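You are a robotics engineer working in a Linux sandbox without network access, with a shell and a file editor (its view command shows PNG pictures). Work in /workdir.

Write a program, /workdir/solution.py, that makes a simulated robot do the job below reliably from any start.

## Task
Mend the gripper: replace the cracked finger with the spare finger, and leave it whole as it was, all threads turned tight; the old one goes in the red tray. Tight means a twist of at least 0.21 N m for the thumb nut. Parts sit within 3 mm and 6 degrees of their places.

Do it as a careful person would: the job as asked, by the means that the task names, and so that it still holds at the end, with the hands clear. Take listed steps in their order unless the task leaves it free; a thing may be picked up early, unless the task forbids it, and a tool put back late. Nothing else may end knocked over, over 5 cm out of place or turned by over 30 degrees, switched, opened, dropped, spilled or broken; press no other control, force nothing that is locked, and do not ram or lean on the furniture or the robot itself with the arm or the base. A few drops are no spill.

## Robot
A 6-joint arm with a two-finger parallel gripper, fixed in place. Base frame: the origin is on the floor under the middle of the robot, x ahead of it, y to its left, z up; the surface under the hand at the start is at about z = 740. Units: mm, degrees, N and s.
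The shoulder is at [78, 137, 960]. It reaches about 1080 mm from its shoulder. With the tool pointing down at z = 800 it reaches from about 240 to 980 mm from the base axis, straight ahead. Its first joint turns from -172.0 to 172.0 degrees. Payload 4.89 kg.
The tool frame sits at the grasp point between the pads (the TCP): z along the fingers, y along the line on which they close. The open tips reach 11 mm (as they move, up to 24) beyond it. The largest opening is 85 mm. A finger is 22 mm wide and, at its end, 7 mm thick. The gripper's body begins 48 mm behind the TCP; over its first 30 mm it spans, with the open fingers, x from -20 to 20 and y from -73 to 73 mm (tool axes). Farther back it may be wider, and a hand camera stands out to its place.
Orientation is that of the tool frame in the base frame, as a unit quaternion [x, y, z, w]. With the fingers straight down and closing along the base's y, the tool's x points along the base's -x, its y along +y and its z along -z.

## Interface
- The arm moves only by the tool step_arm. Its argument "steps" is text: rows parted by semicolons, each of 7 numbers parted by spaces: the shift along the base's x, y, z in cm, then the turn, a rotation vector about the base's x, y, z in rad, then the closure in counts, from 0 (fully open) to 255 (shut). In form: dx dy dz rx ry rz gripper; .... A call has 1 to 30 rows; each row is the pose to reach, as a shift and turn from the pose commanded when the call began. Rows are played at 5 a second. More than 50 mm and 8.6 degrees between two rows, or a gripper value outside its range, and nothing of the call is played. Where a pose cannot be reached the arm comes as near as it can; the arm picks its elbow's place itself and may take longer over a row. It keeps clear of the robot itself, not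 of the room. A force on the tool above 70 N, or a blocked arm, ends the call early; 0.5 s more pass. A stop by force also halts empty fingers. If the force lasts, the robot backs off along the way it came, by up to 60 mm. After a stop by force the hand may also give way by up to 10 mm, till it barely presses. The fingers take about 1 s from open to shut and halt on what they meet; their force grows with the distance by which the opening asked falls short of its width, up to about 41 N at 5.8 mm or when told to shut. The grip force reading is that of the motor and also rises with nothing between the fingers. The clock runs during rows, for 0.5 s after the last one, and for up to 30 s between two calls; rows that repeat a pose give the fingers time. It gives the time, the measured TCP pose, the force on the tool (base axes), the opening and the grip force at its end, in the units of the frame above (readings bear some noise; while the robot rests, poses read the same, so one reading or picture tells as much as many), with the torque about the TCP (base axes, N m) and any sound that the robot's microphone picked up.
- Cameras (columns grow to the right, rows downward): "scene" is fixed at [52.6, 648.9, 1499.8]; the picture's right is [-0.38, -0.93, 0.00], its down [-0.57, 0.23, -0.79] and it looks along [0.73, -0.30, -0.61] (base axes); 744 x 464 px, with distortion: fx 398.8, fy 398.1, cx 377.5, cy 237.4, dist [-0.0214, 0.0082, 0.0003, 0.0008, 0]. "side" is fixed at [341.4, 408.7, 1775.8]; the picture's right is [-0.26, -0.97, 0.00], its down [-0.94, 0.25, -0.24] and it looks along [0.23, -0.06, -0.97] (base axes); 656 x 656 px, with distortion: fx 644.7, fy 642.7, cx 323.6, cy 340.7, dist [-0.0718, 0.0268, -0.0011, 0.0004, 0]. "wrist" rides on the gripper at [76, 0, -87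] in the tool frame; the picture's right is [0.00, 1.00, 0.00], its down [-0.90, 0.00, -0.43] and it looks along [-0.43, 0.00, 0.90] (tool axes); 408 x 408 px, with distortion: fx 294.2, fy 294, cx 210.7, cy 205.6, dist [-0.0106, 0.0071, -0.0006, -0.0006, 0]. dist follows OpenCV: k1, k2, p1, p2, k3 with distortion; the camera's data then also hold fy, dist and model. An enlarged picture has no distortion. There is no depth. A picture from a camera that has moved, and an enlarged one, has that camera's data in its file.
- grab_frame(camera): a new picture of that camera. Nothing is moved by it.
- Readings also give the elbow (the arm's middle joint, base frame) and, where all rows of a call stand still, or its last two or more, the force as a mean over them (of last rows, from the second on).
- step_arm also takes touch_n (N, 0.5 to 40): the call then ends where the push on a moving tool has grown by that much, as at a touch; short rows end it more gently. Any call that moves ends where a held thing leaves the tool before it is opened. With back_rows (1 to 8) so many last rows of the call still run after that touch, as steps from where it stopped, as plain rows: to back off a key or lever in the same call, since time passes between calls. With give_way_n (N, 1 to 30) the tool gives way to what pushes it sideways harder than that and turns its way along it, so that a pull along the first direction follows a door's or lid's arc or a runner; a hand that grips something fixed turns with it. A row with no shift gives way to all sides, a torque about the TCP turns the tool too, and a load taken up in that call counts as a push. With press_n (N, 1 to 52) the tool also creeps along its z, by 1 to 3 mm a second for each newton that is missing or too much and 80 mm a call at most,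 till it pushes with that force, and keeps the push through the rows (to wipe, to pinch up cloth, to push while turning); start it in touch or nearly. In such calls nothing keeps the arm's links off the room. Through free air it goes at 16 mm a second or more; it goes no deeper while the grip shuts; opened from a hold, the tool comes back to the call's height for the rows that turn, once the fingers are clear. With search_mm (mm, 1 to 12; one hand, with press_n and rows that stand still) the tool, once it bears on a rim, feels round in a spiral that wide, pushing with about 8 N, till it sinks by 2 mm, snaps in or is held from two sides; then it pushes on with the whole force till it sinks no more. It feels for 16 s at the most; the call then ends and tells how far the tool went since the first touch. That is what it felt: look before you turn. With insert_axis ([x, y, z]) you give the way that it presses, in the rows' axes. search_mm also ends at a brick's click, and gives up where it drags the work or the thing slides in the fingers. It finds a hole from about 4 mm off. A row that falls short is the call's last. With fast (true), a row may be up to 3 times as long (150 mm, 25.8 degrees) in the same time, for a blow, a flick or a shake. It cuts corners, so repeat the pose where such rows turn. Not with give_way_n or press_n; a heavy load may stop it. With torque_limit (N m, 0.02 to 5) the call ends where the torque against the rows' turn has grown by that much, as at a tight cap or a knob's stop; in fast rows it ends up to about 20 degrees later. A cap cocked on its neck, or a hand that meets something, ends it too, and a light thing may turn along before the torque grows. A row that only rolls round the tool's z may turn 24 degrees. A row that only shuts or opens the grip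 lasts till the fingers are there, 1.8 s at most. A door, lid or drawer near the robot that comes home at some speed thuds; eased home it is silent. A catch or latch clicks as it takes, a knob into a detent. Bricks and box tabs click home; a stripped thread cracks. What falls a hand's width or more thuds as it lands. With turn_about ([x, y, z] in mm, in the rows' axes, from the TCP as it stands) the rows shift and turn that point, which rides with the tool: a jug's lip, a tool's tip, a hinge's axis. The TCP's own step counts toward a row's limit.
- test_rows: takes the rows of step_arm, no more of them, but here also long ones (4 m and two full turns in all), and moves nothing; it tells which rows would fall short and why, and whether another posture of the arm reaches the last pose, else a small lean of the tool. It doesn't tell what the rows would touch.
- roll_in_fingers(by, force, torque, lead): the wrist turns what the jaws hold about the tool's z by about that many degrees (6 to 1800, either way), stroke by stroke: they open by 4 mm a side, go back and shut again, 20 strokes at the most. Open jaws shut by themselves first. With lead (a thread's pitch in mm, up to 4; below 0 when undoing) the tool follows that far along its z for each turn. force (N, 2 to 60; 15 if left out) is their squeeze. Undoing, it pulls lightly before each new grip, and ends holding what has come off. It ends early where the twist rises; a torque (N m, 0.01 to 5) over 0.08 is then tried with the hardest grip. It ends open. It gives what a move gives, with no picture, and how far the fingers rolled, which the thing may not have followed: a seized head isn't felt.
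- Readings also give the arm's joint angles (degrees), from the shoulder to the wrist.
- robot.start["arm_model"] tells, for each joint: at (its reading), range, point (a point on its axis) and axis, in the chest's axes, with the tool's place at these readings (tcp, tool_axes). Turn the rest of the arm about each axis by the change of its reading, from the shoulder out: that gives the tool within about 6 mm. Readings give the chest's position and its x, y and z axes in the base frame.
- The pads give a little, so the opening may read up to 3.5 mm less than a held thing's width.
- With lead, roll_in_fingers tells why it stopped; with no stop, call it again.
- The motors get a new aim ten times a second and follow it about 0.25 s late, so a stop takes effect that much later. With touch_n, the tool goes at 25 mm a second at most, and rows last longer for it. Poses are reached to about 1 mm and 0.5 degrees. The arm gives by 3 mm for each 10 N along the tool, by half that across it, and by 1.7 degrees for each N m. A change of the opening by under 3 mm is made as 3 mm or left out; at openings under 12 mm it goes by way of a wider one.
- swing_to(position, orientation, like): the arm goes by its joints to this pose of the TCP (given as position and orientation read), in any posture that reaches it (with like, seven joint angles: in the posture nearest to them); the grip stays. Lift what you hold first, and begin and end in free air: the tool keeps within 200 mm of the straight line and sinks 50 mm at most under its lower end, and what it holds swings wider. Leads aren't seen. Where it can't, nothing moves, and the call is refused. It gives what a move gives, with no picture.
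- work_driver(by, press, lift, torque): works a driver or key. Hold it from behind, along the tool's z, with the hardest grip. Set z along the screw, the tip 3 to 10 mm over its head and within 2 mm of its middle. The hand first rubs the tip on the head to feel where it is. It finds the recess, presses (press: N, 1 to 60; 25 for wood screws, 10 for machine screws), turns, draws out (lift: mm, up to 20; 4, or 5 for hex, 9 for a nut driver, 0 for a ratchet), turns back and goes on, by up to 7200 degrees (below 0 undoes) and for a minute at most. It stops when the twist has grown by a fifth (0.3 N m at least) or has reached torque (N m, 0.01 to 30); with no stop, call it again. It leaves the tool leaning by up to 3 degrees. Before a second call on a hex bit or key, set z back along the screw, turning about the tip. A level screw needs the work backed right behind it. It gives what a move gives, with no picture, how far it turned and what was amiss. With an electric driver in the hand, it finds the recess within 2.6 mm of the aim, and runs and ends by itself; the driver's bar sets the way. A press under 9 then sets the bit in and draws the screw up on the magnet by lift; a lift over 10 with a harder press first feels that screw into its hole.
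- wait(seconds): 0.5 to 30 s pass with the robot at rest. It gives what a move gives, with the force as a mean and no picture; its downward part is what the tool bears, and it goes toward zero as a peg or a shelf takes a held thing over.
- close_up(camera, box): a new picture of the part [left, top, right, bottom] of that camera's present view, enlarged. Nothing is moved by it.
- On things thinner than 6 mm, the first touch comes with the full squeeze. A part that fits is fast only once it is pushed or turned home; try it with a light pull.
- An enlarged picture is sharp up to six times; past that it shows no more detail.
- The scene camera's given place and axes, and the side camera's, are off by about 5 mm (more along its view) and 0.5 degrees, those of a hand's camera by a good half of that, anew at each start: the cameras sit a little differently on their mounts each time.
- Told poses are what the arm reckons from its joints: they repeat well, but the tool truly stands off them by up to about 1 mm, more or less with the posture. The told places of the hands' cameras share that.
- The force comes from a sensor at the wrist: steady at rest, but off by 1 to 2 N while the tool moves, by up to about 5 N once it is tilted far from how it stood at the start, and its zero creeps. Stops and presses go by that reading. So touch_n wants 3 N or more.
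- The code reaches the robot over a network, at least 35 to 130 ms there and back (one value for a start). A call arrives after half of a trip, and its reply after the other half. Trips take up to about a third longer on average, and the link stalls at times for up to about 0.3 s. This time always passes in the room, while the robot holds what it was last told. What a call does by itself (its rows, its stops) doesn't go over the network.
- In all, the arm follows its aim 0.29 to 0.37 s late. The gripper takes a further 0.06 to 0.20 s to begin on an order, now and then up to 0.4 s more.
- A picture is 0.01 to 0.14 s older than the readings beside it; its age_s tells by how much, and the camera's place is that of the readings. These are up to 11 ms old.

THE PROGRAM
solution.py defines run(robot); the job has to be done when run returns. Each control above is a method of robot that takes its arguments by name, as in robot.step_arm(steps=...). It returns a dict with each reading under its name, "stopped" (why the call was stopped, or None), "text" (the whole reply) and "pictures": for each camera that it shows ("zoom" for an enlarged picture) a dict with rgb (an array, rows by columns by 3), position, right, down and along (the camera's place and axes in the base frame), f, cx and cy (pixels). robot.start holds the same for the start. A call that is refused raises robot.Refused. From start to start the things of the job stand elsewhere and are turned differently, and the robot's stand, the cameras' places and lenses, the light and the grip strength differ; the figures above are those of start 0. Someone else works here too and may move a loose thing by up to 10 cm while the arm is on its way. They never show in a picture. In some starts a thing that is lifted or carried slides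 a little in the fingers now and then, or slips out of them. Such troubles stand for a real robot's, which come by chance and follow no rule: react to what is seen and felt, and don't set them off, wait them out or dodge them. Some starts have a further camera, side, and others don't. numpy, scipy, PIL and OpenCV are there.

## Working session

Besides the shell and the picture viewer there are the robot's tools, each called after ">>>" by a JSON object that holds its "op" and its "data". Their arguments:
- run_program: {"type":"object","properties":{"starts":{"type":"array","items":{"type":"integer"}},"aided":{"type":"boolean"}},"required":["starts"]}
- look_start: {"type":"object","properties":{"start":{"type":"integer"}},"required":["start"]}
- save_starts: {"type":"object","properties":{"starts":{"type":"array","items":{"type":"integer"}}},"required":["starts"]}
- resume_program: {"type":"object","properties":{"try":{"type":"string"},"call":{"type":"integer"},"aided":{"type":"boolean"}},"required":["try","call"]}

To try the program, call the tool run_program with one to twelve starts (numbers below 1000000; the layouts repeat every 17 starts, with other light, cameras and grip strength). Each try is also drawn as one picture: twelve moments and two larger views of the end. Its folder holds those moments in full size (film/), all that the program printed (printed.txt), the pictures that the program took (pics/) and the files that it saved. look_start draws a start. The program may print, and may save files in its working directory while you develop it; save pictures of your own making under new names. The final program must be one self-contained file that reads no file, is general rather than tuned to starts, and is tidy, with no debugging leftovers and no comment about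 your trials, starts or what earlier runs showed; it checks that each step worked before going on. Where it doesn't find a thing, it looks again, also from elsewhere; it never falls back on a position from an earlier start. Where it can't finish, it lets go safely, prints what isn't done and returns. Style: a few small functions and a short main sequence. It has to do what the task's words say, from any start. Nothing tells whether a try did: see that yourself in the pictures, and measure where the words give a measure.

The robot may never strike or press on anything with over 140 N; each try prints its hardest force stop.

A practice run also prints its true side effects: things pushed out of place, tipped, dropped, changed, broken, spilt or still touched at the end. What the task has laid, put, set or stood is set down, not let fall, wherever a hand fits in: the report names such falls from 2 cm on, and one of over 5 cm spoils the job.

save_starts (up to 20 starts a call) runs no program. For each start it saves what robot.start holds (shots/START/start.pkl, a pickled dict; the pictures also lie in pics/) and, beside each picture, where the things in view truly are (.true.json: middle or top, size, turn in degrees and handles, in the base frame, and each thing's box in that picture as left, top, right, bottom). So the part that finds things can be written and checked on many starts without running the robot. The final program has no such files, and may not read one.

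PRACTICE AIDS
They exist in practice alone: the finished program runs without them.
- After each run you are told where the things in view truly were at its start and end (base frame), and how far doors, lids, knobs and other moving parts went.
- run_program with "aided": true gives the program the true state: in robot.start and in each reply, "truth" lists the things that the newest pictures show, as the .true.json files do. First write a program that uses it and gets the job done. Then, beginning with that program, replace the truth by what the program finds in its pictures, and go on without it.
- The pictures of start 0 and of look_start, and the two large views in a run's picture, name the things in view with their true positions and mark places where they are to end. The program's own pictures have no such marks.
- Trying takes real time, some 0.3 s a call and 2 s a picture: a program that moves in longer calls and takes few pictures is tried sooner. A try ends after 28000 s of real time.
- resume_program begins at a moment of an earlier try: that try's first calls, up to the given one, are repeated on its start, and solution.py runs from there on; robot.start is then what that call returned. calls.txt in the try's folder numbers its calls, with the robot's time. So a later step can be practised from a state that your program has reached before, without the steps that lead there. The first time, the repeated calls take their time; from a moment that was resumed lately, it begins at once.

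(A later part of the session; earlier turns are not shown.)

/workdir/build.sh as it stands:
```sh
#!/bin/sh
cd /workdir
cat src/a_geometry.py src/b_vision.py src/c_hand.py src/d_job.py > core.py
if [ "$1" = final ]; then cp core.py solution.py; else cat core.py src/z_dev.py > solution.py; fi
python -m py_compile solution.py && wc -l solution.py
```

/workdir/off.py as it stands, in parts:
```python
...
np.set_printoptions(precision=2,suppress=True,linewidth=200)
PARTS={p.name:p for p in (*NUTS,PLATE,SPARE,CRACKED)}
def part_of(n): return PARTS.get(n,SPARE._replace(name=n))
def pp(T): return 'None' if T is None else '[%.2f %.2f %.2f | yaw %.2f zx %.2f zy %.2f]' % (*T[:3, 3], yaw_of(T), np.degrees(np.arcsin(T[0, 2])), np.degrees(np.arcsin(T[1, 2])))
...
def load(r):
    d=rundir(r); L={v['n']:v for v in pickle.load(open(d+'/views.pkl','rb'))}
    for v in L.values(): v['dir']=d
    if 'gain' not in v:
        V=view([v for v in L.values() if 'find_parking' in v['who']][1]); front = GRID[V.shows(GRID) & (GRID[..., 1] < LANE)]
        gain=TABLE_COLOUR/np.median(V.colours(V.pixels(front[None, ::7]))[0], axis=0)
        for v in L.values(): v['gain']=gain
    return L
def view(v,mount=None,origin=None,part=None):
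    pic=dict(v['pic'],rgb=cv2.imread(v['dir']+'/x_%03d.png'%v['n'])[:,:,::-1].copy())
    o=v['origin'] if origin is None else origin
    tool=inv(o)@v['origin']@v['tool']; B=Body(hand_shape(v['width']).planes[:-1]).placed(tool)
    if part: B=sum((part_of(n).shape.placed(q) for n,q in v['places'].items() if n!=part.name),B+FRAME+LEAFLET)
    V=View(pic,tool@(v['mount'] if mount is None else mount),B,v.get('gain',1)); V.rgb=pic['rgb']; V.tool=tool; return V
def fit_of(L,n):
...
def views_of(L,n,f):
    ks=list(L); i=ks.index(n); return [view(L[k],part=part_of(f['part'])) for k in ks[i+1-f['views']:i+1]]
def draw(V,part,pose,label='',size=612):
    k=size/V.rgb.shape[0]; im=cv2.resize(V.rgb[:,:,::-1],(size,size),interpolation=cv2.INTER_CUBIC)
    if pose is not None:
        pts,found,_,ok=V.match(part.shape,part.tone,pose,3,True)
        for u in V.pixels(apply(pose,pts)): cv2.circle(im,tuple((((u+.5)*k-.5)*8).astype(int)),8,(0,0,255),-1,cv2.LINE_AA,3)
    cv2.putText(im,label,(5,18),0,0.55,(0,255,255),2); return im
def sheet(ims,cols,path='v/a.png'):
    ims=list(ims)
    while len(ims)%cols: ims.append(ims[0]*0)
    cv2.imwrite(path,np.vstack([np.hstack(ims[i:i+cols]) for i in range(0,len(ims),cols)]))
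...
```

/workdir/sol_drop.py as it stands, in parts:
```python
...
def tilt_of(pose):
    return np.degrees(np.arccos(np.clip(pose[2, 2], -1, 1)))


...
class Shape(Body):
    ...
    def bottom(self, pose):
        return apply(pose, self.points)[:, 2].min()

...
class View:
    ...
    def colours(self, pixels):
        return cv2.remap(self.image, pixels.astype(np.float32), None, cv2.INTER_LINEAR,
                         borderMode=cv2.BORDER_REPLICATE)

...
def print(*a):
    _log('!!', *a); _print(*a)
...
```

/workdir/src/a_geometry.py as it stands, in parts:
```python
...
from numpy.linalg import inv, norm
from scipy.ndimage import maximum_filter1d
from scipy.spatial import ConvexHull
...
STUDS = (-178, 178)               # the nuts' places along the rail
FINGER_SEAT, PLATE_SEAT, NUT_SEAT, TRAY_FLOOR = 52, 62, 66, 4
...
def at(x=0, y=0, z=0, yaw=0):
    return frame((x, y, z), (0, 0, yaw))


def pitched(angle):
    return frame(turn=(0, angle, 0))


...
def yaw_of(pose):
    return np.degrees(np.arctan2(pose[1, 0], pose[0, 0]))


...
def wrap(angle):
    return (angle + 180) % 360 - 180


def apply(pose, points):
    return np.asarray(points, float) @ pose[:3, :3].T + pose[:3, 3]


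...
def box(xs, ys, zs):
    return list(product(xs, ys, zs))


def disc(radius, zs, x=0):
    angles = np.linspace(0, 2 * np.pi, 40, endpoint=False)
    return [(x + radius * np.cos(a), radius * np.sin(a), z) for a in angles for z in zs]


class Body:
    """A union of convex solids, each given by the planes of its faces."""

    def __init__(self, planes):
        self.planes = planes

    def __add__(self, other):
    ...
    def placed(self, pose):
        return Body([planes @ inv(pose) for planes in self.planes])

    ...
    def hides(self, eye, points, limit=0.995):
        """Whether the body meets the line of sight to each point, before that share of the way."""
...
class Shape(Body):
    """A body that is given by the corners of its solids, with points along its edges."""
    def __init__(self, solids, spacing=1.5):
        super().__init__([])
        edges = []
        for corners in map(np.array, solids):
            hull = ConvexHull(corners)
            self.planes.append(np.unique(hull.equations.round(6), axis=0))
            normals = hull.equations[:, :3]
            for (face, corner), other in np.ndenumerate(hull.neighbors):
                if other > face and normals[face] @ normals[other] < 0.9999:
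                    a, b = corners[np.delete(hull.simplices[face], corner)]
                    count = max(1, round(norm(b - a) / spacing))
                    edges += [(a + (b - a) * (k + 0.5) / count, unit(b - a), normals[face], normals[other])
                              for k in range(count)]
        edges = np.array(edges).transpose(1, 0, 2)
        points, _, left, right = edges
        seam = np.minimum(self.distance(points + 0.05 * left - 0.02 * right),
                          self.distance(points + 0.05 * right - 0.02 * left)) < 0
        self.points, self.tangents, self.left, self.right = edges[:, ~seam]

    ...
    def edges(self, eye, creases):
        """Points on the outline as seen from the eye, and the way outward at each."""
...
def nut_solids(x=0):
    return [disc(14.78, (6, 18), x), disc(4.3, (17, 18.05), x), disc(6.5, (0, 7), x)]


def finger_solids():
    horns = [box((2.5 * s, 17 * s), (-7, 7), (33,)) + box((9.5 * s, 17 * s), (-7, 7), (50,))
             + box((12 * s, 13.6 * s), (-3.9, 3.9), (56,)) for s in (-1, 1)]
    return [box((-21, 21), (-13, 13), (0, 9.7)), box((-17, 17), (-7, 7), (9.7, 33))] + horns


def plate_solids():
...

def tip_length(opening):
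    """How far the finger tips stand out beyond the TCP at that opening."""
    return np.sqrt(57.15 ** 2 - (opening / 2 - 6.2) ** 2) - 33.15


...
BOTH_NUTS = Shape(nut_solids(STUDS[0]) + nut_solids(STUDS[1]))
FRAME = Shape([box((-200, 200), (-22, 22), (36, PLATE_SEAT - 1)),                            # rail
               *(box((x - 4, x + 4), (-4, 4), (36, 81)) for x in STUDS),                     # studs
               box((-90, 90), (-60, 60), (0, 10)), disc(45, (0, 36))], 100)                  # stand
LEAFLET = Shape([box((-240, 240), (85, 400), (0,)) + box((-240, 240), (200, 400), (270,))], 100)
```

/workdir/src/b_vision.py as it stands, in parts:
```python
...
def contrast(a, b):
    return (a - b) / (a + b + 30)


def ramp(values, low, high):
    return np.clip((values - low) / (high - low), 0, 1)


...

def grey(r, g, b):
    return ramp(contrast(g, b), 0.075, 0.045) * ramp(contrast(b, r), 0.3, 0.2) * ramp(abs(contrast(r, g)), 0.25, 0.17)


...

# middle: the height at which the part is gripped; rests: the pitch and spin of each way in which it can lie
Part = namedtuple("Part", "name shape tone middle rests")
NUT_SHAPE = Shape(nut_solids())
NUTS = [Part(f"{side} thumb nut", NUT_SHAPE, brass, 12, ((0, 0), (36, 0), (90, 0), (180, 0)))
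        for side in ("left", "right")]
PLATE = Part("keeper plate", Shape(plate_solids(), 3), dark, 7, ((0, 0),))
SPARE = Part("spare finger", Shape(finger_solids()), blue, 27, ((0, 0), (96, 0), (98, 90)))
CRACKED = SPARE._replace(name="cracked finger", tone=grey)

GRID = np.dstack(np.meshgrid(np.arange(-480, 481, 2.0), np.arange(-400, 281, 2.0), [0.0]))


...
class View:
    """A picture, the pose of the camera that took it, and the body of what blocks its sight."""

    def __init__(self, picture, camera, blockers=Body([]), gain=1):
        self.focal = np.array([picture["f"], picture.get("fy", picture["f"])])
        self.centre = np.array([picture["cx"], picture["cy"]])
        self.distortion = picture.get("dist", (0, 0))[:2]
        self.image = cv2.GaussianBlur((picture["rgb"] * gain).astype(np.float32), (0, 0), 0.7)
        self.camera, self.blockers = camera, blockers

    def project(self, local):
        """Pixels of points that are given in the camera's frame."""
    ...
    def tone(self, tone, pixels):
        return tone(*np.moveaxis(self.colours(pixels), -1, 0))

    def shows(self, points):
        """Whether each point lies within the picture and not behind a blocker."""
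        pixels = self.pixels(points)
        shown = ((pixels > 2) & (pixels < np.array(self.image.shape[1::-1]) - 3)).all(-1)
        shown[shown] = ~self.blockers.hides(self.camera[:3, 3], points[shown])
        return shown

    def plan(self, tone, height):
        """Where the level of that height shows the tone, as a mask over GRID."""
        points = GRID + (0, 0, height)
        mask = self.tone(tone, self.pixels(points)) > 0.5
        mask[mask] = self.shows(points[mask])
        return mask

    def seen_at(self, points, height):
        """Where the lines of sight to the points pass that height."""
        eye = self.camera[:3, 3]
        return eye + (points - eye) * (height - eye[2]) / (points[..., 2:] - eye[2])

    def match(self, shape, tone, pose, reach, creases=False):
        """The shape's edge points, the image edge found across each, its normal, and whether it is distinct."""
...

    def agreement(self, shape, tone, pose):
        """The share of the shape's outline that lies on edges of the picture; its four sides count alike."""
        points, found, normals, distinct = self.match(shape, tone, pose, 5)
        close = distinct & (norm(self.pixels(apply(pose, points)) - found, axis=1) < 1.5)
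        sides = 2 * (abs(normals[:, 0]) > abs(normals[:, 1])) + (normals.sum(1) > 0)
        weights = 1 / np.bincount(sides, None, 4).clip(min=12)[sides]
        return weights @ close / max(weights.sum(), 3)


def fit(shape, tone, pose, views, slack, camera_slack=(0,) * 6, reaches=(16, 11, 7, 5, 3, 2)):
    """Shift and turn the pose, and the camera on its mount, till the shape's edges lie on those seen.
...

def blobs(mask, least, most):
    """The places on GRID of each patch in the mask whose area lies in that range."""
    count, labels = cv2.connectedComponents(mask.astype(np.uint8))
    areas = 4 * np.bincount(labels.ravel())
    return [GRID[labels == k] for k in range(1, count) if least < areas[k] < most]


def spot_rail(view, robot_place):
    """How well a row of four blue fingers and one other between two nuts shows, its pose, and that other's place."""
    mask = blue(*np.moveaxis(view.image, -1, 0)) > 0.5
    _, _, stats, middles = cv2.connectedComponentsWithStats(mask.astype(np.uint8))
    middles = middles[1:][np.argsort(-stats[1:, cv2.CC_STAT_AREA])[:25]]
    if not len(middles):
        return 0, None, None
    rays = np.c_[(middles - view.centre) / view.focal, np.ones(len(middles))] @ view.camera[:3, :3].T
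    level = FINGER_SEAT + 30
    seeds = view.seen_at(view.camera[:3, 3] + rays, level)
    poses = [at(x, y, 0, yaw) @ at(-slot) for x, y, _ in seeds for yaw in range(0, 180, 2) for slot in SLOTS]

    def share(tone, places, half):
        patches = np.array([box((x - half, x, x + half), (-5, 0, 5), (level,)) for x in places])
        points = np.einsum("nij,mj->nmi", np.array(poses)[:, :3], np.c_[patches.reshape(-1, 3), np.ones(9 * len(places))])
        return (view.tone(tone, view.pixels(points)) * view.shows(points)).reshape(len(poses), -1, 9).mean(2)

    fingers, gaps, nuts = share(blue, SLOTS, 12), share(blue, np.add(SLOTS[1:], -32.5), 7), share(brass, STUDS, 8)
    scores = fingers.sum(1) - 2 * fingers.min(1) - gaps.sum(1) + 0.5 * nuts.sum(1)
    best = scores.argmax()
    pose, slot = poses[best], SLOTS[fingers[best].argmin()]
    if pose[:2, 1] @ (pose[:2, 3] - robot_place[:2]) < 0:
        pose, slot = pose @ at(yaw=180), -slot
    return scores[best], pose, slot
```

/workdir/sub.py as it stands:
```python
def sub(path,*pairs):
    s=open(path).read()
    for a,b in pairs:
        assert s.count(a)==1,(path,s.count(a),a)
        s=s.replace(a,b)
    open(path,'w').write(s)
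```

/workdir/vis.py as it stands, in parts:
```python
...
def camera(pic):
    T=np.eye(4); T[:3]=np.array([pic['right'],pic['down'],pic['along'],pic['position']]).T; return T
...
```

```bash
cd /workdir && mkdir -p old/v17 && cp src/*.py old/v17/ && cat > m1.py <<'E'
from sub import sub
sub('src/a_geometry.py',
("from scipy.ndimage import maximum_filter1d","from scipy.ndimage import label, maximum_filter1d"),
('''def tip_length(opening):''','''def tray_solids():
    return [wall for s in (-1, 1) for wall in (box((-65, 65), (52 * s, 55 * s), (0, 20)),
                                               box((62 * s, 65 * s), (-55, 55), (0, 20)))]


def tip_length(opening):'''),
('''FRAME = Shape([box((-200, 200), (-22, 22), (36, PLATE_SEAT - 1)),                            # rail
               *(box((x - 4, x + 4), (-4, 4), (36, 81)) for x in STUDS),                     # studs
               box((-90, 90), (-60, 60), (0, 10)), disc(45, (0, 36))], 100)                  # stand
''','''FRAME = Shape([box((-200, 200), (-22, 22), (36, PLATE_SEAT - 1)),          # rail
               *(box((x - 4, x + 4), (-4, 4), (36, 81)) for x in STUDS),   # studs
               box((-90, 90), (-60, 60), (0, 10))], 100)                   # foot
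'''),
('''    def __init__(self, planes):
        self.planes = planes
''','''    def __init__(self, planes=()):
        self.planes = list(planes)
'''),
("super().__init__([])","super().__init__()"),
("return Body([planes @ inv(pose) for planes in self.planes])","return Body(planes @ inv(pose) for planes in self.planes)"),
)
sub('src/b_vision.py',
('''def grey(r, g, b):''','''def green(r, g, b):
    return ramp(contrast(g, r), 0.1, 0.2) * ramp(contrast(g, b), 0, 0.1)


def grey(r, g, b):'''),
('''# middle: the height at which the part is gripped; rests: the pitch and spin of each way in which it can lie
Part = namedtuple("Part", "name shape tone middle rests")
NUT_SHAPE = Shape(nut_solids())
NUTS = [Part(f"{side} thumb nut", NUT_SHAPE, brass, 12, ((0, 0), (36, 0), (90, 0), (180, 0)))
        for side in ("left", "right")]
PLATE = Part("keeper plate", Shape(plate_solids(), 3), dark, 7, ((0, 0),))
SPARE = Part("spare finger", Shape(finger_solids()), blue, 27, ((0, 0), (96, 0), (98, 90)))
CRACKED = SPARE._replace(name="cracked finger", tone=grey)
''','''# middle: the height at which the part is gripped; rests: the pitch and spin of each way in which it can lie
Part = namedtuple("Part", "name shape tone middle rests", defaults=(0, ()))
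NUTS = [Part(f"{side} thumb nut", Shape(nut_solids()), brass, 12, ((0, 0), (36, 0), (90, 0), (180, 0)))
        for side in ("left", "right")]
PLATE = Part("keeper plate", Shape(plate_solids(), 3), dark, 7, ((0, 0), (180, 0)))
SPARE = Part("spare finger", Shape(finger_solids()), blue, 27, ((0, 0), (96, 0), (98, 90)))
CRACKED = SPARE._replace(name="cracked finger", tone=grey)
RED_TRAY = Part("red tray", Shape(tray_solids(), 100), red)
GREEN_TRAY = RED_TRAY._replace(name="green tray", tone=green)
RAIL, HUB = Part("rail", FRAME, grey), Part("hub", Shape([disc(45, (0, 36))], 100), brass)
'''),
('''    """A picture, the pose of the camera that took it, and the body of what blocks its sight."""

    def __init__(self, picture, camera, blockers=Body([]), gain=1):''','''    """A picture, the pose of the camera that took it, what blocks its sight, and what looks like the thing sought."""

    def __init__(self, picture, camera, gain=1, blockers=Body(), lookalikes=Body()):'''),
("self.camera, self.blockers = camera, blockers","self.camera, self.blockers, self.lookalikes = camera, blockers, lookalikes"),
('''    def shows(self, points):
        """Whether each point lies within the picture and not behind a blocker."""
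        pixels = self.pixels(points)
        shown = ((pixels > 2) & (pixels < np.array(self.image.shape[1::-1]) - 3)).all(-1)
''','''    def covers(self, pixels):
        return ((pixels > 2) & (pixels < np.array(self.image.shape[1::-1]) - 3)).all(-1)

    def shows(self, points):
        """Whether each point lies within the picture and not behind a blocker."""
        shown = self.covers(self.pixels(points))
'''),
('''    def plan(self, tone, height):
        """Where the level of that height shows the tone, as a mask over GRID."""
        points = GRID + (0, 0, height)
        mask = self.tone(tone, self.pixels(points)) > 0.5
        mask[mask] = self.shows(points[mask])
        return mask

    def seen_at(self, points, height):
        """Where the lines of sight to the points pass that height."""
        eye = self.camera[:3, 3]
        return eye + (points - eye) * (height - eye[2]) / (points[..., 2:] - eye[2])
''','''    def mask(self, tone, grid):
        """Which points of the grid fall on that tone in the picture."""
        pixels = self.pixels(grid).reshape(len(grid), -1, 2)
        return (self.covers(pixels) & (self.tone(tone, pixels) > 0.5)).reshape(grid.shape[:-1])
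'''),
('''    def agreement(self, shape, tone, pose):
        """The share of the shape's outline that lies on edges of the picture; its four sides count alike."""
        points, found, normals, distinct = self.match(shape, tone, pose, 5)''','''    def agreement(self, shape, tone, pose, creases=False):
        """The share of the shape's edges that lie on edges of the picture; its four sides count alike."""
        points, found, normals, distinct = self.match(shape, tone, pose, 3 if creases else 5, creases)'''),
('''def blobs(mask, least, most):
    """The places on GRID of each patch in the mask whose area lies in that range."""
    count, labels = cv2.connectedComponents(mask.astype(np.uint8))
    areas = 4 * np.bincount(labels.ravel())
    return [GRID[labels == k] for k in range(1, count) if least < areas[k] < most]
''','''def patches(grid, mask, least):
    """The points of each connected patch of the mask that has more than so many."""
    labels, _ = label(mask)
    return [grid[labels == k] for k, count in enumerate(np.bincount(labels.ravel())) if k and count > least]


def bounds(points):
    """A level frame along the smallest rectangle round the points, and that rectangle's length and width."""
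    middle, (length, width), yaw = cv2.minAreaRect(points[:, :2].astype(np.float32))
    return at(*middle, points[:, 2].mean(), yaw + 90 * (width > length)), max(length, width), min(length, width)


def clouds(part, views, place):
    """Clouds of points round that place that could be the part: two views show its tone there, and none denies it."""
    grid = np.moveaxis(np.mgrid[-260:261:4, -260:261:4, -40:150:4], 0, -1) + (*place[:2], 0.0)
    toned = np.array([view.mask(part.tone, grid) for view in views])
    solid = toned.sum(0) > 1
    points, toned = grid[solid], toned[:, solid]
    shown = np.array([view.shows(points) for view in views])
    alike = np.array([view.lookalikes.hides(view.camera[:3, 3], points, np.inf) for view in views])
    solid[solid] = ((toned & shown & ~alike).sum(0) > 1) & (toned | ~shown).all(0)
    return [cloud for cloud in patches(grid, solid, 50) if bounds(cloud)[1] > np.ptp(part.shape.points[:, 0]) / 2]


def guesses_for(part, cloud):
    """Poses in which the part may lie in the cloud."""
    tries = [at(x) for x in (0, -25, 25, -50, 50)] if part is PLATE else [at(yaw=yaw) for yaw in range(0, 360, 45)]
    return [bounds(cloud)[0] @ one @ pitched(pitch) @ at(z=-part.middle, yaw=spin)
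            for pitch, spin in part.rests for one in tries]
'''),
('''    seeds = view.seen_at(view.camera[:3, 3] + rays, level)
''','''    seeds = view.camera[:3, 3] + rays * (level - view.camera[2, 3]) / rays[:, 2:]
'''),
)
sub('off.py',
("PARTS={p.name:p for p in (*NUTS,PLATE,SPARE,CRACKED)}","PARTS={p.name:p for p in (*NUTS,PLATE,SPARE,CRACKED,RED_TRAY,GREEN_TRAY,RAIL,HUB)}"),
('''    if part: B=sum((part_of(n).shape.placed(q) for n,q in v['places'].items() if n!=part.name),B+FRAME+LEAFLET)
    V=View(pic,tool@(v['mount'] if mount is None else mount),B,v.get('gain',1))''','''    A=Body()
    if part:
        P={part_of(n):q for n,q in {'rail':np.eye(4),'hub':np.eye(4),**v['places']}.items() if n!=part.name}
        B=sum((p.shape.placed(q) for p,q in P.items()),B+LEAFLET); A=sum((p.shape.placed(q) for p,q in P.items() if p.tone is part.tone),A)
    V=View(pic,tool@(v['mount'] if mount is None else mount),v.get('gain',1),B,A)'''),
("def draw(","""def truth_of(v,part,near):
    out=[]
    for t in v['truth'] or []:
        if t['name'] in part.name or (part is SPARE and 'spare' in t['name']):
            c=apply(inv(v['origin']),t['centre']); out.append((norm(c-near),c,t['tilt'],wrap(t['yaw']-yaw_of(v['origin']))))
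    return min(out,key=lambda o:o[0]) if out else None
def draw("""))
E
python m1.py && ./build.sh && cat > e10.py <<'E'
from off import *
# all recorded close triples of search: carve, guess, fit, compare with the truth
seen=set(); out=[]
for d in sorted(glob.glob('runs/01[4-7]_start*')):
    r='%d:%s'%(int(d[5:8]),d.split('start')[1]); L=load(r)
    for n,v in L.items():
        for f in v.get('fits',[]):
            if f['views']==3 and len(f['guesses'])>1:
                part=part_of(f['part']); near=apply(f['guesses'][0],(0,0,part.middle)); t=truth_of(v,part,near)
                if t is None or t[0]>(130 if part is PLATE else 45): continue
                key=(r,part.name[-3:],tuple(t[1].round(-1)))
                if key in seen or (part is SPARE and t[2]<2 and abs(t[1][2]-32)<1): continue
                seen.add(key); out.append((r,n,f,t))
pickle.dump(out,open('triples.pkl','wb'))
for r,n,f,t in out:
    L=load(r); part=part_of(f['part']); V=views_of(L,n,f); t0=time.time()
    cl=clouds(part,V,t[1])
    if not cl: print(r,n,part.name,'no cloud',t[1],t[2]); continue
    c=min(cl,key=lambda c:norm(c.mean(0)-t[1])); b=bounds(c)
    print(r,n,part.name[-6:],'T',t[1].round(),t[2],'n',len(cl),len(c),'rect',(b[0][:3,3]-t[1]).round(),'mean',(c.mean(0)-t[1]).round(),'%.0f %.0f %.1fs'%(b[1],b[2],time.time()-t0))
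E
python e10.py
```

```text
1109 solution.py
14:1 180  plate T [   0. -231.    7.] 0 n 1 14054 rect [ 4.  2. -0.] mean [ 6.  2. -0.] 400 52 1.2s
15:11 103 mb nut T [177. -63.   9.] 0 n 1 509 rect [-0.  0. -2.] mean [-0. -0. -2.] 24 24 0.4s
15:7 151 finger T [  49. -108.   10.] 98 n 1 1092 rect [-4. -0. -1.] mean [-2.  9. -1.] 56 40 0.4s
15:7 171 finger T [   1. -151.   10.] 98 n 1 1372 rect [-1.  2. -4.] mean [-7.  2. -4.] 56 40 0.4s
15:7 191 finger T [  -4. -150.   28.] 0 n 1 844 rect [  0.   2. -17.] mean [ -1.   1. -17.] 44 24 0.4s
16:7 151 finger T [  49. -108.   10.] 98 n 1 1092 rect [-4. -0. -1.] mean [-2.  9. -1.] 56 40 0.4s
16:7 171 finger T [   1. -151.   10.] 98 n 1 1372 rect [-1.  2. -4.] mean [-7.  2. -4.] 56 40 0.4s
16:7 191 finger T [  -4. -150.   28.] 0 n 1 844 rect [  0.   2. -17.] mean [ -1.   1. -17.] 44 24 0.4s
17:0 75 mb nut T [-190.  -87.    9.] 180 n 1 485 rect [ 0. -0. -6.] mean [ 0. -0. -6.] 24 24 0.4s
17:0 153  plate T [-19. -92.   7.] 0 n 1 13295 rect [8. 2. 0.] mean [11.  1.  0.] 400 52 1.3s
17:0 188 finger T [-183.  -68.   28.] 0 n 1 1099 rect [  0.  -0. -19.] mean [  0.  -0. -19.] 40 24 0.4s
17:0 230 finger T [  15. -149.   28.] 0 n 1 989 rect [ -0.  -0. -19.] mean [  0.  -1. -19.] 40 24 0.4s
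17:0 268  plate T [  -1. -192.    7.] 0 n 1 13716 rect [4. 2. 0.] mean [9. 0. 0.] 400 52 1.1s
17:1 74 mb nut T [-168.  -92.   14.] 90 n 1 300 rect [-2.  2. -2.] mean [-1.  1. -2.] 28 20 0.4s
17:1 94 mb nut T [ 153. -118.    9.] 0 n 1 488 rect [ 0.  0. -1.] mean [ 0.  1. -1.] 24 24 0.4s
17:1 143 mb nut T [-178. -167.   14.] 90 n 1 302 rect [-1.  1. -1.] mean [-1.  1. -1.] 28 20 0.4s
17:1 188 mb nut T [178.  -0.  82.] 0 n 1 308 rect [ 0. -0.  5.] mean [1. 0. 5.] 24 24 0.4s
17:1 239 mb nut T [  -7. -145.   21.] 88 n 1 288 rect [-2. -0. -1.] mean [-2.  1. -1.] 25 20 0.4s
17:1 259 mb nut T [ -20. -145.   16.] 177 n 1 429 rect [-0.  0. -7.] mean [ 0.  1. -7.] 24 24 0.4s
17:1 302  plate T [ -9. -85.  34.] 177 n 1 11626 rect [-2. -0. -8.] mean [-27.   4.  -8.] 388 64 1.6s
17:11 75 mb nut T [-319.  -66.   14.] 90 n 1 296 rect [ 0.  0. -2.] mean [-0. -0. -2.] 24 16 0.4s
17:11 95 mb nut T [   3. -149.   14.] 90 n 1 308 rect [ 0. -0. -3.] mean [-1. -1. -3.] 24 16 0.4s
17:12 100 mb nut T [-178.   -0.   82.] 0 n 1 303 rect [0. 0. 5.] mean [-1. -0.  5.] 24 24 0.4s
17:14 115 mb nut T [-127. -349.    9.] 0 n 1 511 rect [ 0. -0. -2.] mean [ 0. -0. -2.] 24 24 0.4s
17:14 165 mb nut T [ 137. -100.    9.] 0 n 1 512 rect [-2.  0. -2.] mean [-1.  0. -2.] 28 24 0.4s
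17:14 193  plate T [ 0. -1. 69.] 0 n 1 5491 rect [-4. 16.  9.] mean [9. 5. 9.] 264 80 1.4s
17:14 228 finger T [-142.  -70.   28.] 0 n 1 1151 rect [ -0.   0. -21.] mean [ -0.   1. -21.] 40 24 0.5s
17:14 301  plate T [   0. -247.    7.] 0 n 1 13760 rect [ 8.  2. -1.] mean [ 8.  2. -1.] 392 52 1.1s
17:15 75 mb nut T [-225. -205.    9.] 180 n 1 490 rect [-0. -0. -7.] mean [ 0.  0. -7.] 24 24 0.4s
17:15 169  plate T [   8. -118.   17.] 167 n 1 12136 rect [ 7.  3. -2.] mean [ 9.  2. -2.] 400 55 1.7s
17:16 75 mb nut T [-193.  -44.    9.] 0 n 1 483 rect [-0.  0. -2.] mean [ 1.  0. -2.] 24 24 0.4s
17:16 95 mb nut T [  -1. -151.    9.] 0 n 1 481 rect [ 0.  0. -1.] mean [ 0.  0. -1.] 24 24 0.4s
17:16 145 mb nut T [ 265. -128.   18.] 90 n 1 160 rect [-2. -0.  4.] mean [-2. -0.  4.] 20 16 0.4s
17:3 75 mb nut T [-239.  -69.   18.] 90 n 1 305 rect [-0.  0. -4.] mean [-0.  2. -4.] 24 16 0.4s
17:4 75 mb nut T [-150.  -59.   18.] 90 n 1 290 rect [-1. -0. -3.] mean [-1. -1. -3.] 29 19 0.4s
```

```bash
cd /workdir && cat > m2.py <<'E'
from sub import sub
sub('src/b_vision.py',
('''    return [bounds(cloud)[0] @ one @ pitched(pitch) @ at(z=-part.middle, yaw=spin)
            for pitch, spin in part.rests for one in tries]
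''','''    poses = [bounds(cloud)[0] @ one @ pitched(pitch) @ at(z=-part.middle, yaw=spin)
             for pitch, spin in part.rests for one in tries]
    return [at(z=max(-part.shape.bottom(pose), 0)) @ pose for pose in poses]
'''))
E
python m2.py && ./build.sh && cat > e11.py <<'E'
from off import *
from multiprocessing import Pool
out=[o for o in pickle.load(open('triples.pkl','rb')) if not o[0].startswith('16')]
def one(o):
    r,n,f,t=o
    L=load(r); part=part_of(f['part']); V=views_of(L,n,f); t0=time.time()
    c=min(clouds(part,V,t[1]),key=lambda c:norm(c.mean(0)-t[1])); res=[]
    h=np.ptp(part.shape.points[:,2])/2
    for g in guesses_for(part,c):
        for reaches in ((24,16,11,7,5,3,2),):
            p,_=fit(part.shape,part.tone,g,V,(8,8,8,5,5,10),reaches=reaches)
            e=norm(apply(p,(0,0,h))-t[1]); et=abs(tilt_of(p)-t[2])
            res.append((np.mean([v.agreement(part.shape,part.tone,p) for v in V]),np.mean([v.agreement(part.shape,part.tone,p,True) for v in V]),e,et))
    res=np.array(res); good=(res[:,2]<2)&(res[:,3]<4)
    return '%s %d %s tilt %d good %d/%d outline %.2f vs %.2f creases %.2f vs %.2f %.0fs'%(r,n,part.name[-6:],t[2],good.sum(),len(res),res[good,0].max(initial=0),res[~good&((res[:,2]>4)|(res[:,3]>10)),0].max(initial=0),res[good,1].max(initial=0),res[~good&((res[:,2]>4)|(res[:,3]>10)),1].max(initial=0),time.time()-t0)
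with Pool(2) as P:
    for s in P.imap(one,out): print(s)
E
OMP_NUM_THREADS=1 python e11.py
```

```text
1110 solution.py
14:1 180  plate tilt 0 good 1/10 outline 0.96 vs 0.75 creases 0.77 vs 0.67 6s
15:11 103 mb nut tilt 0 good 9/32 outline 0.90 vs 0.91 creases 0.94 vs 0.70 5s
15:7 151 finger tilt 98 good 1/24 outline 0.83 vs 0.34 creases 0.91 vs 0.32 4s
15:7 171 finger tilt 98 good 1/24 outline 0.81 vs 0.28 creases 0.85 vs 0.23 5s
15:7 191 finger tilt 0 good 2/24 outline 0.95 vs 0.24 creases 0.88 vs 0.22 5s
17:0 75 mb nut tilt 180 good 8/32 outline 0.78 vs 0.79 creases 0.61 vs 0.65 3s
17:0 153  plate tilt 0 good 2/10 outline 0.96 vs 0.80 creases 0.77 vs 0.73 4s
17:0 188 finger tilt 0 good 2/24 outline 0.86 vs 0.26 creases 0.84 vs 0.25 4s
17:0 230 finger tilt 0 good 2/24 outline 0.76 vs 0.22 creases 0.81 vs 0.24 3s
17:0 268  plate tilt 0 good 1/10 outline 0.95 vs 0.77 creases 0.77 vs 0.70 5s
17:1 74 mb nut tilt 90 good 1/32 outline 0.77 vs 0.43 creases 0.79 vs 0.40 4s
17:1 94 mb nut tilt 0 good 9/32 outline 0.92 vs 0.92 creases 0.95 vs 0.73 6s
17:1 143 mb nut tilt 90 good 1/32 outline 0.76 vs 0.49 creases 0.77 vs 0.42 4s
17:1 188 mb nut tilt 0 good 11/32 outline 0.94 vs 0.95 creases 0.97 vs 0.75 3s
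17:1 239 mb nut tilt 88 good 2/32 outline 0.78 vs 0.39 creases 0.80 vs 0.36 6s
17:1 259 mb nut tilt 177 good 8/32 outline 0.92 vs 0.91 creases 0.73 vs 0.76 4s
17:1 302  plate tilt 177 good 1/10 outline 0.67 vs 0.57 creases 0.67 vs 0.60 4s
17:11 75 mb nut tilt 90 good 1/32 outline 0.71 vs 0.38 creases 0.74 vs 0.35 6s
17:11 95 mb nut tilt 90 good 2/32 outline 0.77 vs 0.66 creases 0.78 vs 0.66 3s
17:12 100 mb nut tilt 0 good 12/32 outline 0.93 vs 0.93 creases 0.96 vs 0.73 6s
17:14 115 mb nut tilt 0 good 9/32 outline 0.92 vs 0.91 creases 0.95 vs 0.72 3s
17:14 165 mb nut tilt 0 good 9/32 outline 0.92 vs 0.92 creases 0.96 vs 0.72 4s
17:14 193  plate tilt 0 good 0/10 outline 0.00 vs 0.26 creases 0.00 vs 0.30 5s
17:14 228 finger tilt 0 good 4/24 outline 0.95 vs 0.22 creases 0.85 vs 0.21 3s
17:14 301  plate tilt 0 good 2/10 outline 0.96 vs 0.77 creases 0.76 vs 0.68 5s
17:15 75 mb nut tilt 180 good 8/32 outline 0.87 vs 0.87 creases 0.68 vs 0.71 3s
17:15 169  plate tilt 167 good 2/10 outline 0.72 vs 0.57 creases 0.73 vs 0.60 4s
17:16 75 mb nut tilt 0 good 9/32 outline 0.87 vs 0.87 creases 0.90 vs 0.68 6s
17:16 95 mb nut tilt 0 good 9/32 outline 0.93 vs 0.93 creases 0.96 vs 0.74 3s
17:16 145 mb nut tilt 90 good 1/32 outline 0.67 vs 0.62 creases 0.72 vs 0.62 4s
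17:3 75 mb nut tilt 90 good 1/32 outline 0.71 vs 0.40 creases 0.70 vs 0.41 3s
17:4 75 mb nut tilt 90 good 2/32 outline 0.73 vs 0.38 creases 0.76 vs 0.34 3s
```

```bash
cd /workdir && cat > e12.py <<'E'
from off import *
out={(o[0],o[1]):o for o in pickle.load(open('triples.pkl','rb'))}
ims=[]
for key in (('17:15',75),('17:1',143),('17:14',193)):
    r,n,f,t=out[key]; L=load(r); part=part_of(f['part']); V=views_of(L,n,f)
    c=min(clouds(part,V,t[1]),key=lambda c:norm(c.mean(0)-t[1])); h=np.ptp(part.shape.points[:,2])/2
    ps=[fit(part.shape,part.tone,g,V,(8,8,8,5,5,10),reaches=(24,16,11,7,5,3,2))[0] for g in guesses_for(part,c)]
    p=min(ps,key=lambda p:norm(apply(p,(0,0,h))-t[1])+abs(tilt_of(p)-t[2])); print(pp(p),t)
    for v in V:
        im=draw(v,part,p,size=1224 if part in NUTS else 408)
        if part in NUTS:
            u=(v.pixels(t[1][None])[0]*3).astype(int); im=im[max(u[1]-204,0):,max(u[0]-204,0):][:408,:408]
        ims.append(im)
sheet(ims,3)
E
python e12.py
```

```text
[-224.86 -205.33 17.76 | yaw -173.36 zx 0.22 zy 0.19] (np.float64(3.133622380320602), array([-224.93, -205.39,    9.  ]), 180, np.float64(-167.99339877379475))
[-172.44 -173.79 14.19 | yaw 45.93 zx -39.27 zy 50.73] (np.float64(2.401516223557255), array([-177.86, -167.18,   14.  ]), 90, np.float64(-141.00249478360183))
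[-0.51 9.27 81.57 | yaw 177.41 zx -6.24 zy -6.25] (np.float64(9.353887824760191), array([ 0.48, -1.07, 69.  ]), 0, np.float64(-0.015802990509200754))
```

View /workdir/v/a.png

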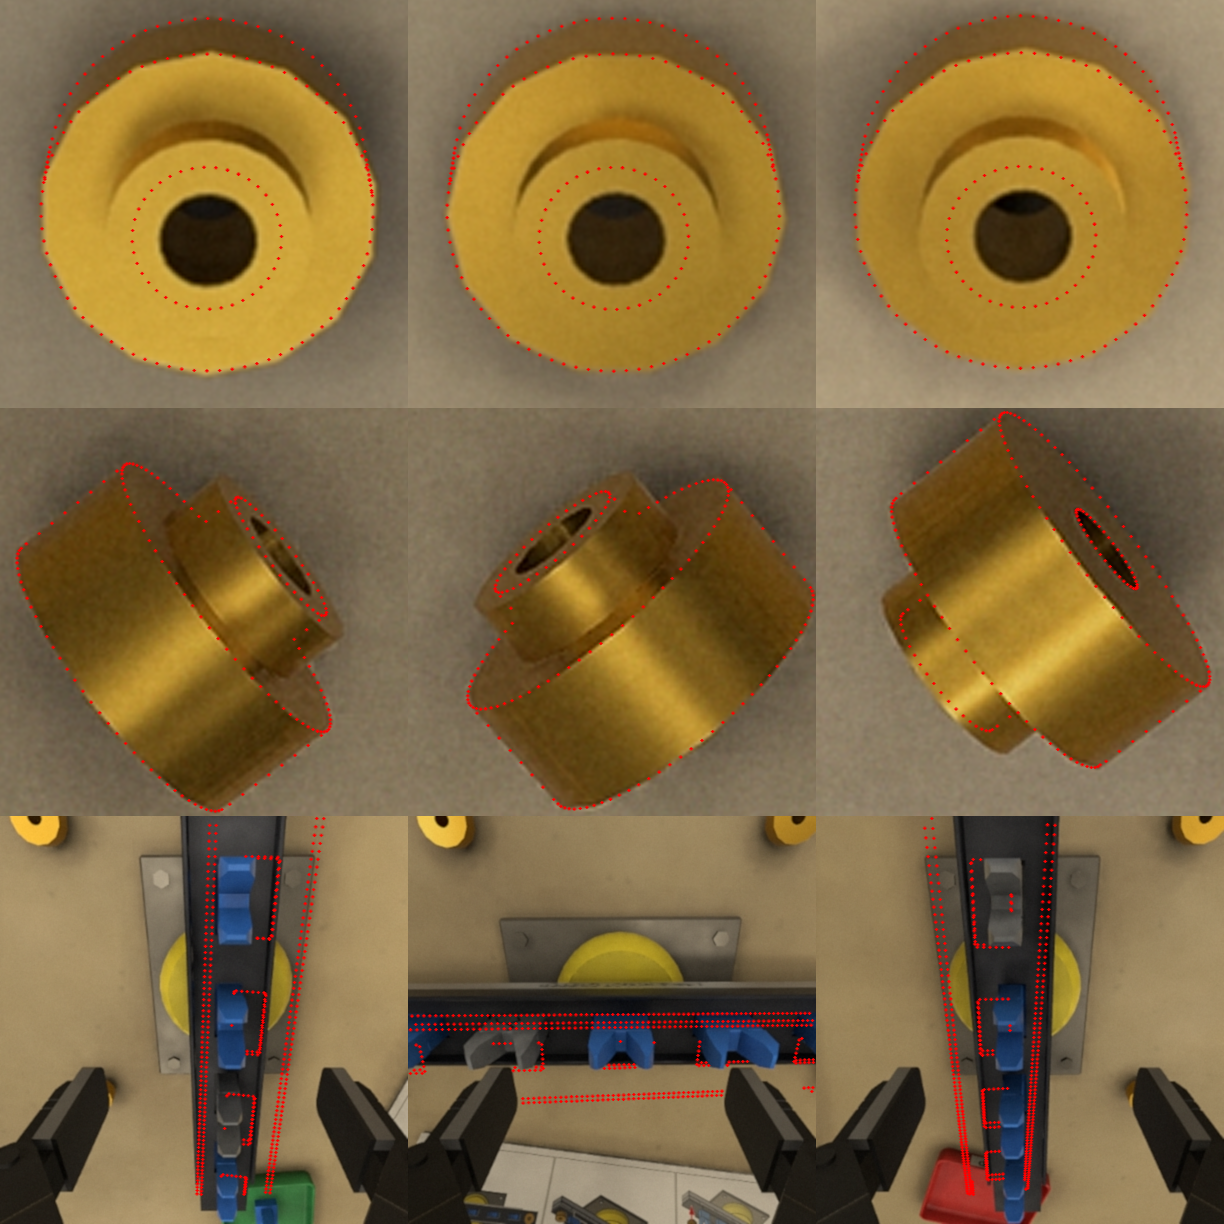

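```bash
cd /workdir && cat > e13.py <<'E'
from off import *
for d in sorted(glob.glob('runs/01[4-7]_start*')):
    r='%d:%s'%(int(d[5:8]),d.split('start')[1]); L=load(r); P=[];F=[];C=[]
    for n,v in L.items():
        if 'find_parking' in v['who'] or 'search' in v['who'] or 'is_seated' in v['who']:
            if 'keeper plate' in v['places'] and v['pic']['f']<400:
                V=view(v,part=PLATE); pts=apply(v['places']['keeper plate'],[(x,y,4.5) for x in range(-140,141,5) for y in (-15,15)])
                pts=pts[V.shows(pts)]
                if len(pts): P+=list(V.colours(V.pixels(pts)[None])[0][:,0])
                V=view(v,part=CRACKED); pts=np.array([(x,y,11.) for x in list(range(-80,-50,4))+list(range(54,81,4)) for y in range(-54,55,4)]); pts=pts[V.shows(pts)]
                if len(pts): F+=list(V.colours(V.pixels(pts)[None])[0][:,0])
    if P and F: print(r,'plate',np.percentile(P,[50,90,97]).round(),'foot',np.percentile(F,[3,10,50]).round())
E
python e13.py
```

```text
14:0 plate [41. 47. 49.] foot [52. 59. 85.]
14:1 plate [39. 48. 50.] foot [49. 56. 80.]
14:3 plate [41. 48. 51.] foot [54. 59. 84.]
14:5 plate [37. 46. 48.] foot [47. 55. 81.]
14:6 plate [41. 48. 51.] foot [52. 58. 83.]
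14:8 plate [42. 49. 53.] foot [58. 64. 88.]
15:10 plate [49. 64. 68.] foot [54. 61. 93.]
15:11 plate [36. 48. 50.] foot [53. 61. 86.]
15:2 plate [40. 45. 49.] foot [52. 59. 85.]
15:4 plate [43. 52. 56.] foot [55. 61. 88.]
15:7 plate [57. 77. 84.] foot [49. 56. 87.]
15:9 plate [46. 55. 61.] foot [56. 64. 92.]
16:7 plate [57. 77. 84.] foot [49. 56. 87.]
17:0 plate [49. 65. 71.] foot [57. 65. 96.]
17:1 plate [38. 47. 50.] foot [47. 55. 81.]
17:11 plate [49. 60. 64.] foot [61. 68. 95.]
17:12 plate [41. 58. 71.] foot [55. 64. 89.]
17:14 plate [44. 55. 59.] foot [60. 71. 92.]
17:15 plate [41. 51. 57.] foot [56. 64. 87.]
17:16 plate [43. 51. 55.] foot [53. 63. 89.]
17:3 plate [34. 45. 50.] foot [49. 56. 76.]
17:4 plate [40. 50. 53.] foot [56. 66. 88.]
```

```bash
cd /workdir && cat > m3.py <<'E'
from sub import sub
sub('src/a_geometry.py',
("    return [disc(14.78, (6, 18), x), disc(4.3, (17, 18.05), x), disc(6.5, (0, 7), x)]",
 '''    """The knob, the collar, and the bore as a core that just stands out, so that its rims count as edges."""
    return [disc(14.78, (6, 18), x), disc(9, (0, 7), x), disc(4.3, (-0.05, 18.05), x)]'''))
sub('src/b_vision.py',("((0, 0), (36, 0), (90, 0), (180, 0))","((0, 0), (46, 0), (90, 0), (180, 0))"))
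E
python m3.py && ./build.sh && sed -i 's/if not o\[0\].startswith(.16.)\]/if not o[0].startswith("16") and "nut" in o[2]["part"]]/' e11.py && OMP_NUM_THREADS=1 python e11.py
```

```text
1111 solution.py
15:11 103 mb nut tilt 0 good 8/32 outline 0.90 vs 0.90 creases 0.94 vs 0.59 6s
17:0 75 mb nut tilt 180 good 8/32 outline 0.77 vs 0.78 creases 0.74 vs 0.65 6s
17:1 74 mb nut tilt 90 good 1/32 outline 0.93 vs 0.48 creases 0.90 vs 0.40 6s
17:1 94 mb nut tilt 0 good 8/32 outline 0.92 vs 0.92 creases 0.96 vs 0.61 6s
17:1 143 mb nut tilt 90 good 1/32 outline 0.96 vs 0.52 creases 0.95 vs 0.42 6s
17:1 188 mb nut tilt 0 good 10/32 outline 0.93 vs 0.94 creases 0.96 vs 0.63 6s
17:1 239 mb nut tilt 88 good 1/32 outline 0.93 vs 0.42 creases 0.91 vs 0.38 6s
17:1 259 mb nut tilt 177 good 8/32 outline 0.92 vs 0.92 creases 0.87 vs 0.77 6s
17:11 75 mb nut tilt 90 good 2/32 outline 0.84 vs 0.40 creases 0.84 vs 0.32 6s
17:11 95 mb nut tilt 90 good 2/32 outline 0.89 vs 0.47 creases 0.90 vs 0.37 6s
17:12 100 mb nut tilt 0 good 10/32 outline 0.93 vs 0.93 creases 0.96 vs 0.60 5s
17:14 115 mb nut tilt 0 good 8/32 outline 0.92 vs 0.91 creases 0.95 vs 0.61 5s
17:14 165 mb nut tilt 0 good 8/32 outline 0.92 vs 0.92 creases 0.96 vs 0.62 4s
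17:15 75 mb nut tilt 180 good 8/32 outline 0.89 vs 0.88 creases 0.84 vs 0.72 5s
17:16 75 mb nut tilt 0 good 8/32 outline 0.87 vs 0.87 creases 0.90 vs 0.56 3s
17:16 95 mb nut tilt 0 good 8/32 outline 0.93 vs 0.93 creases 0.96 vs 0.61 5s
17:16 145 mb nut tilt 90 good 1/32 outline 0.80 vs 0.41 creases 0.85 vs 0.33 3s
17:3 75 mb nut tilt 90 good 1/32 outline 0.75 vs 0.32 creases 0.75 vs 0.30 3s
17:4 75 mb nut tilt 90 good 1/32 outline 0.91 vs 0.45 creases 0.90 vs 0.36 4s
```

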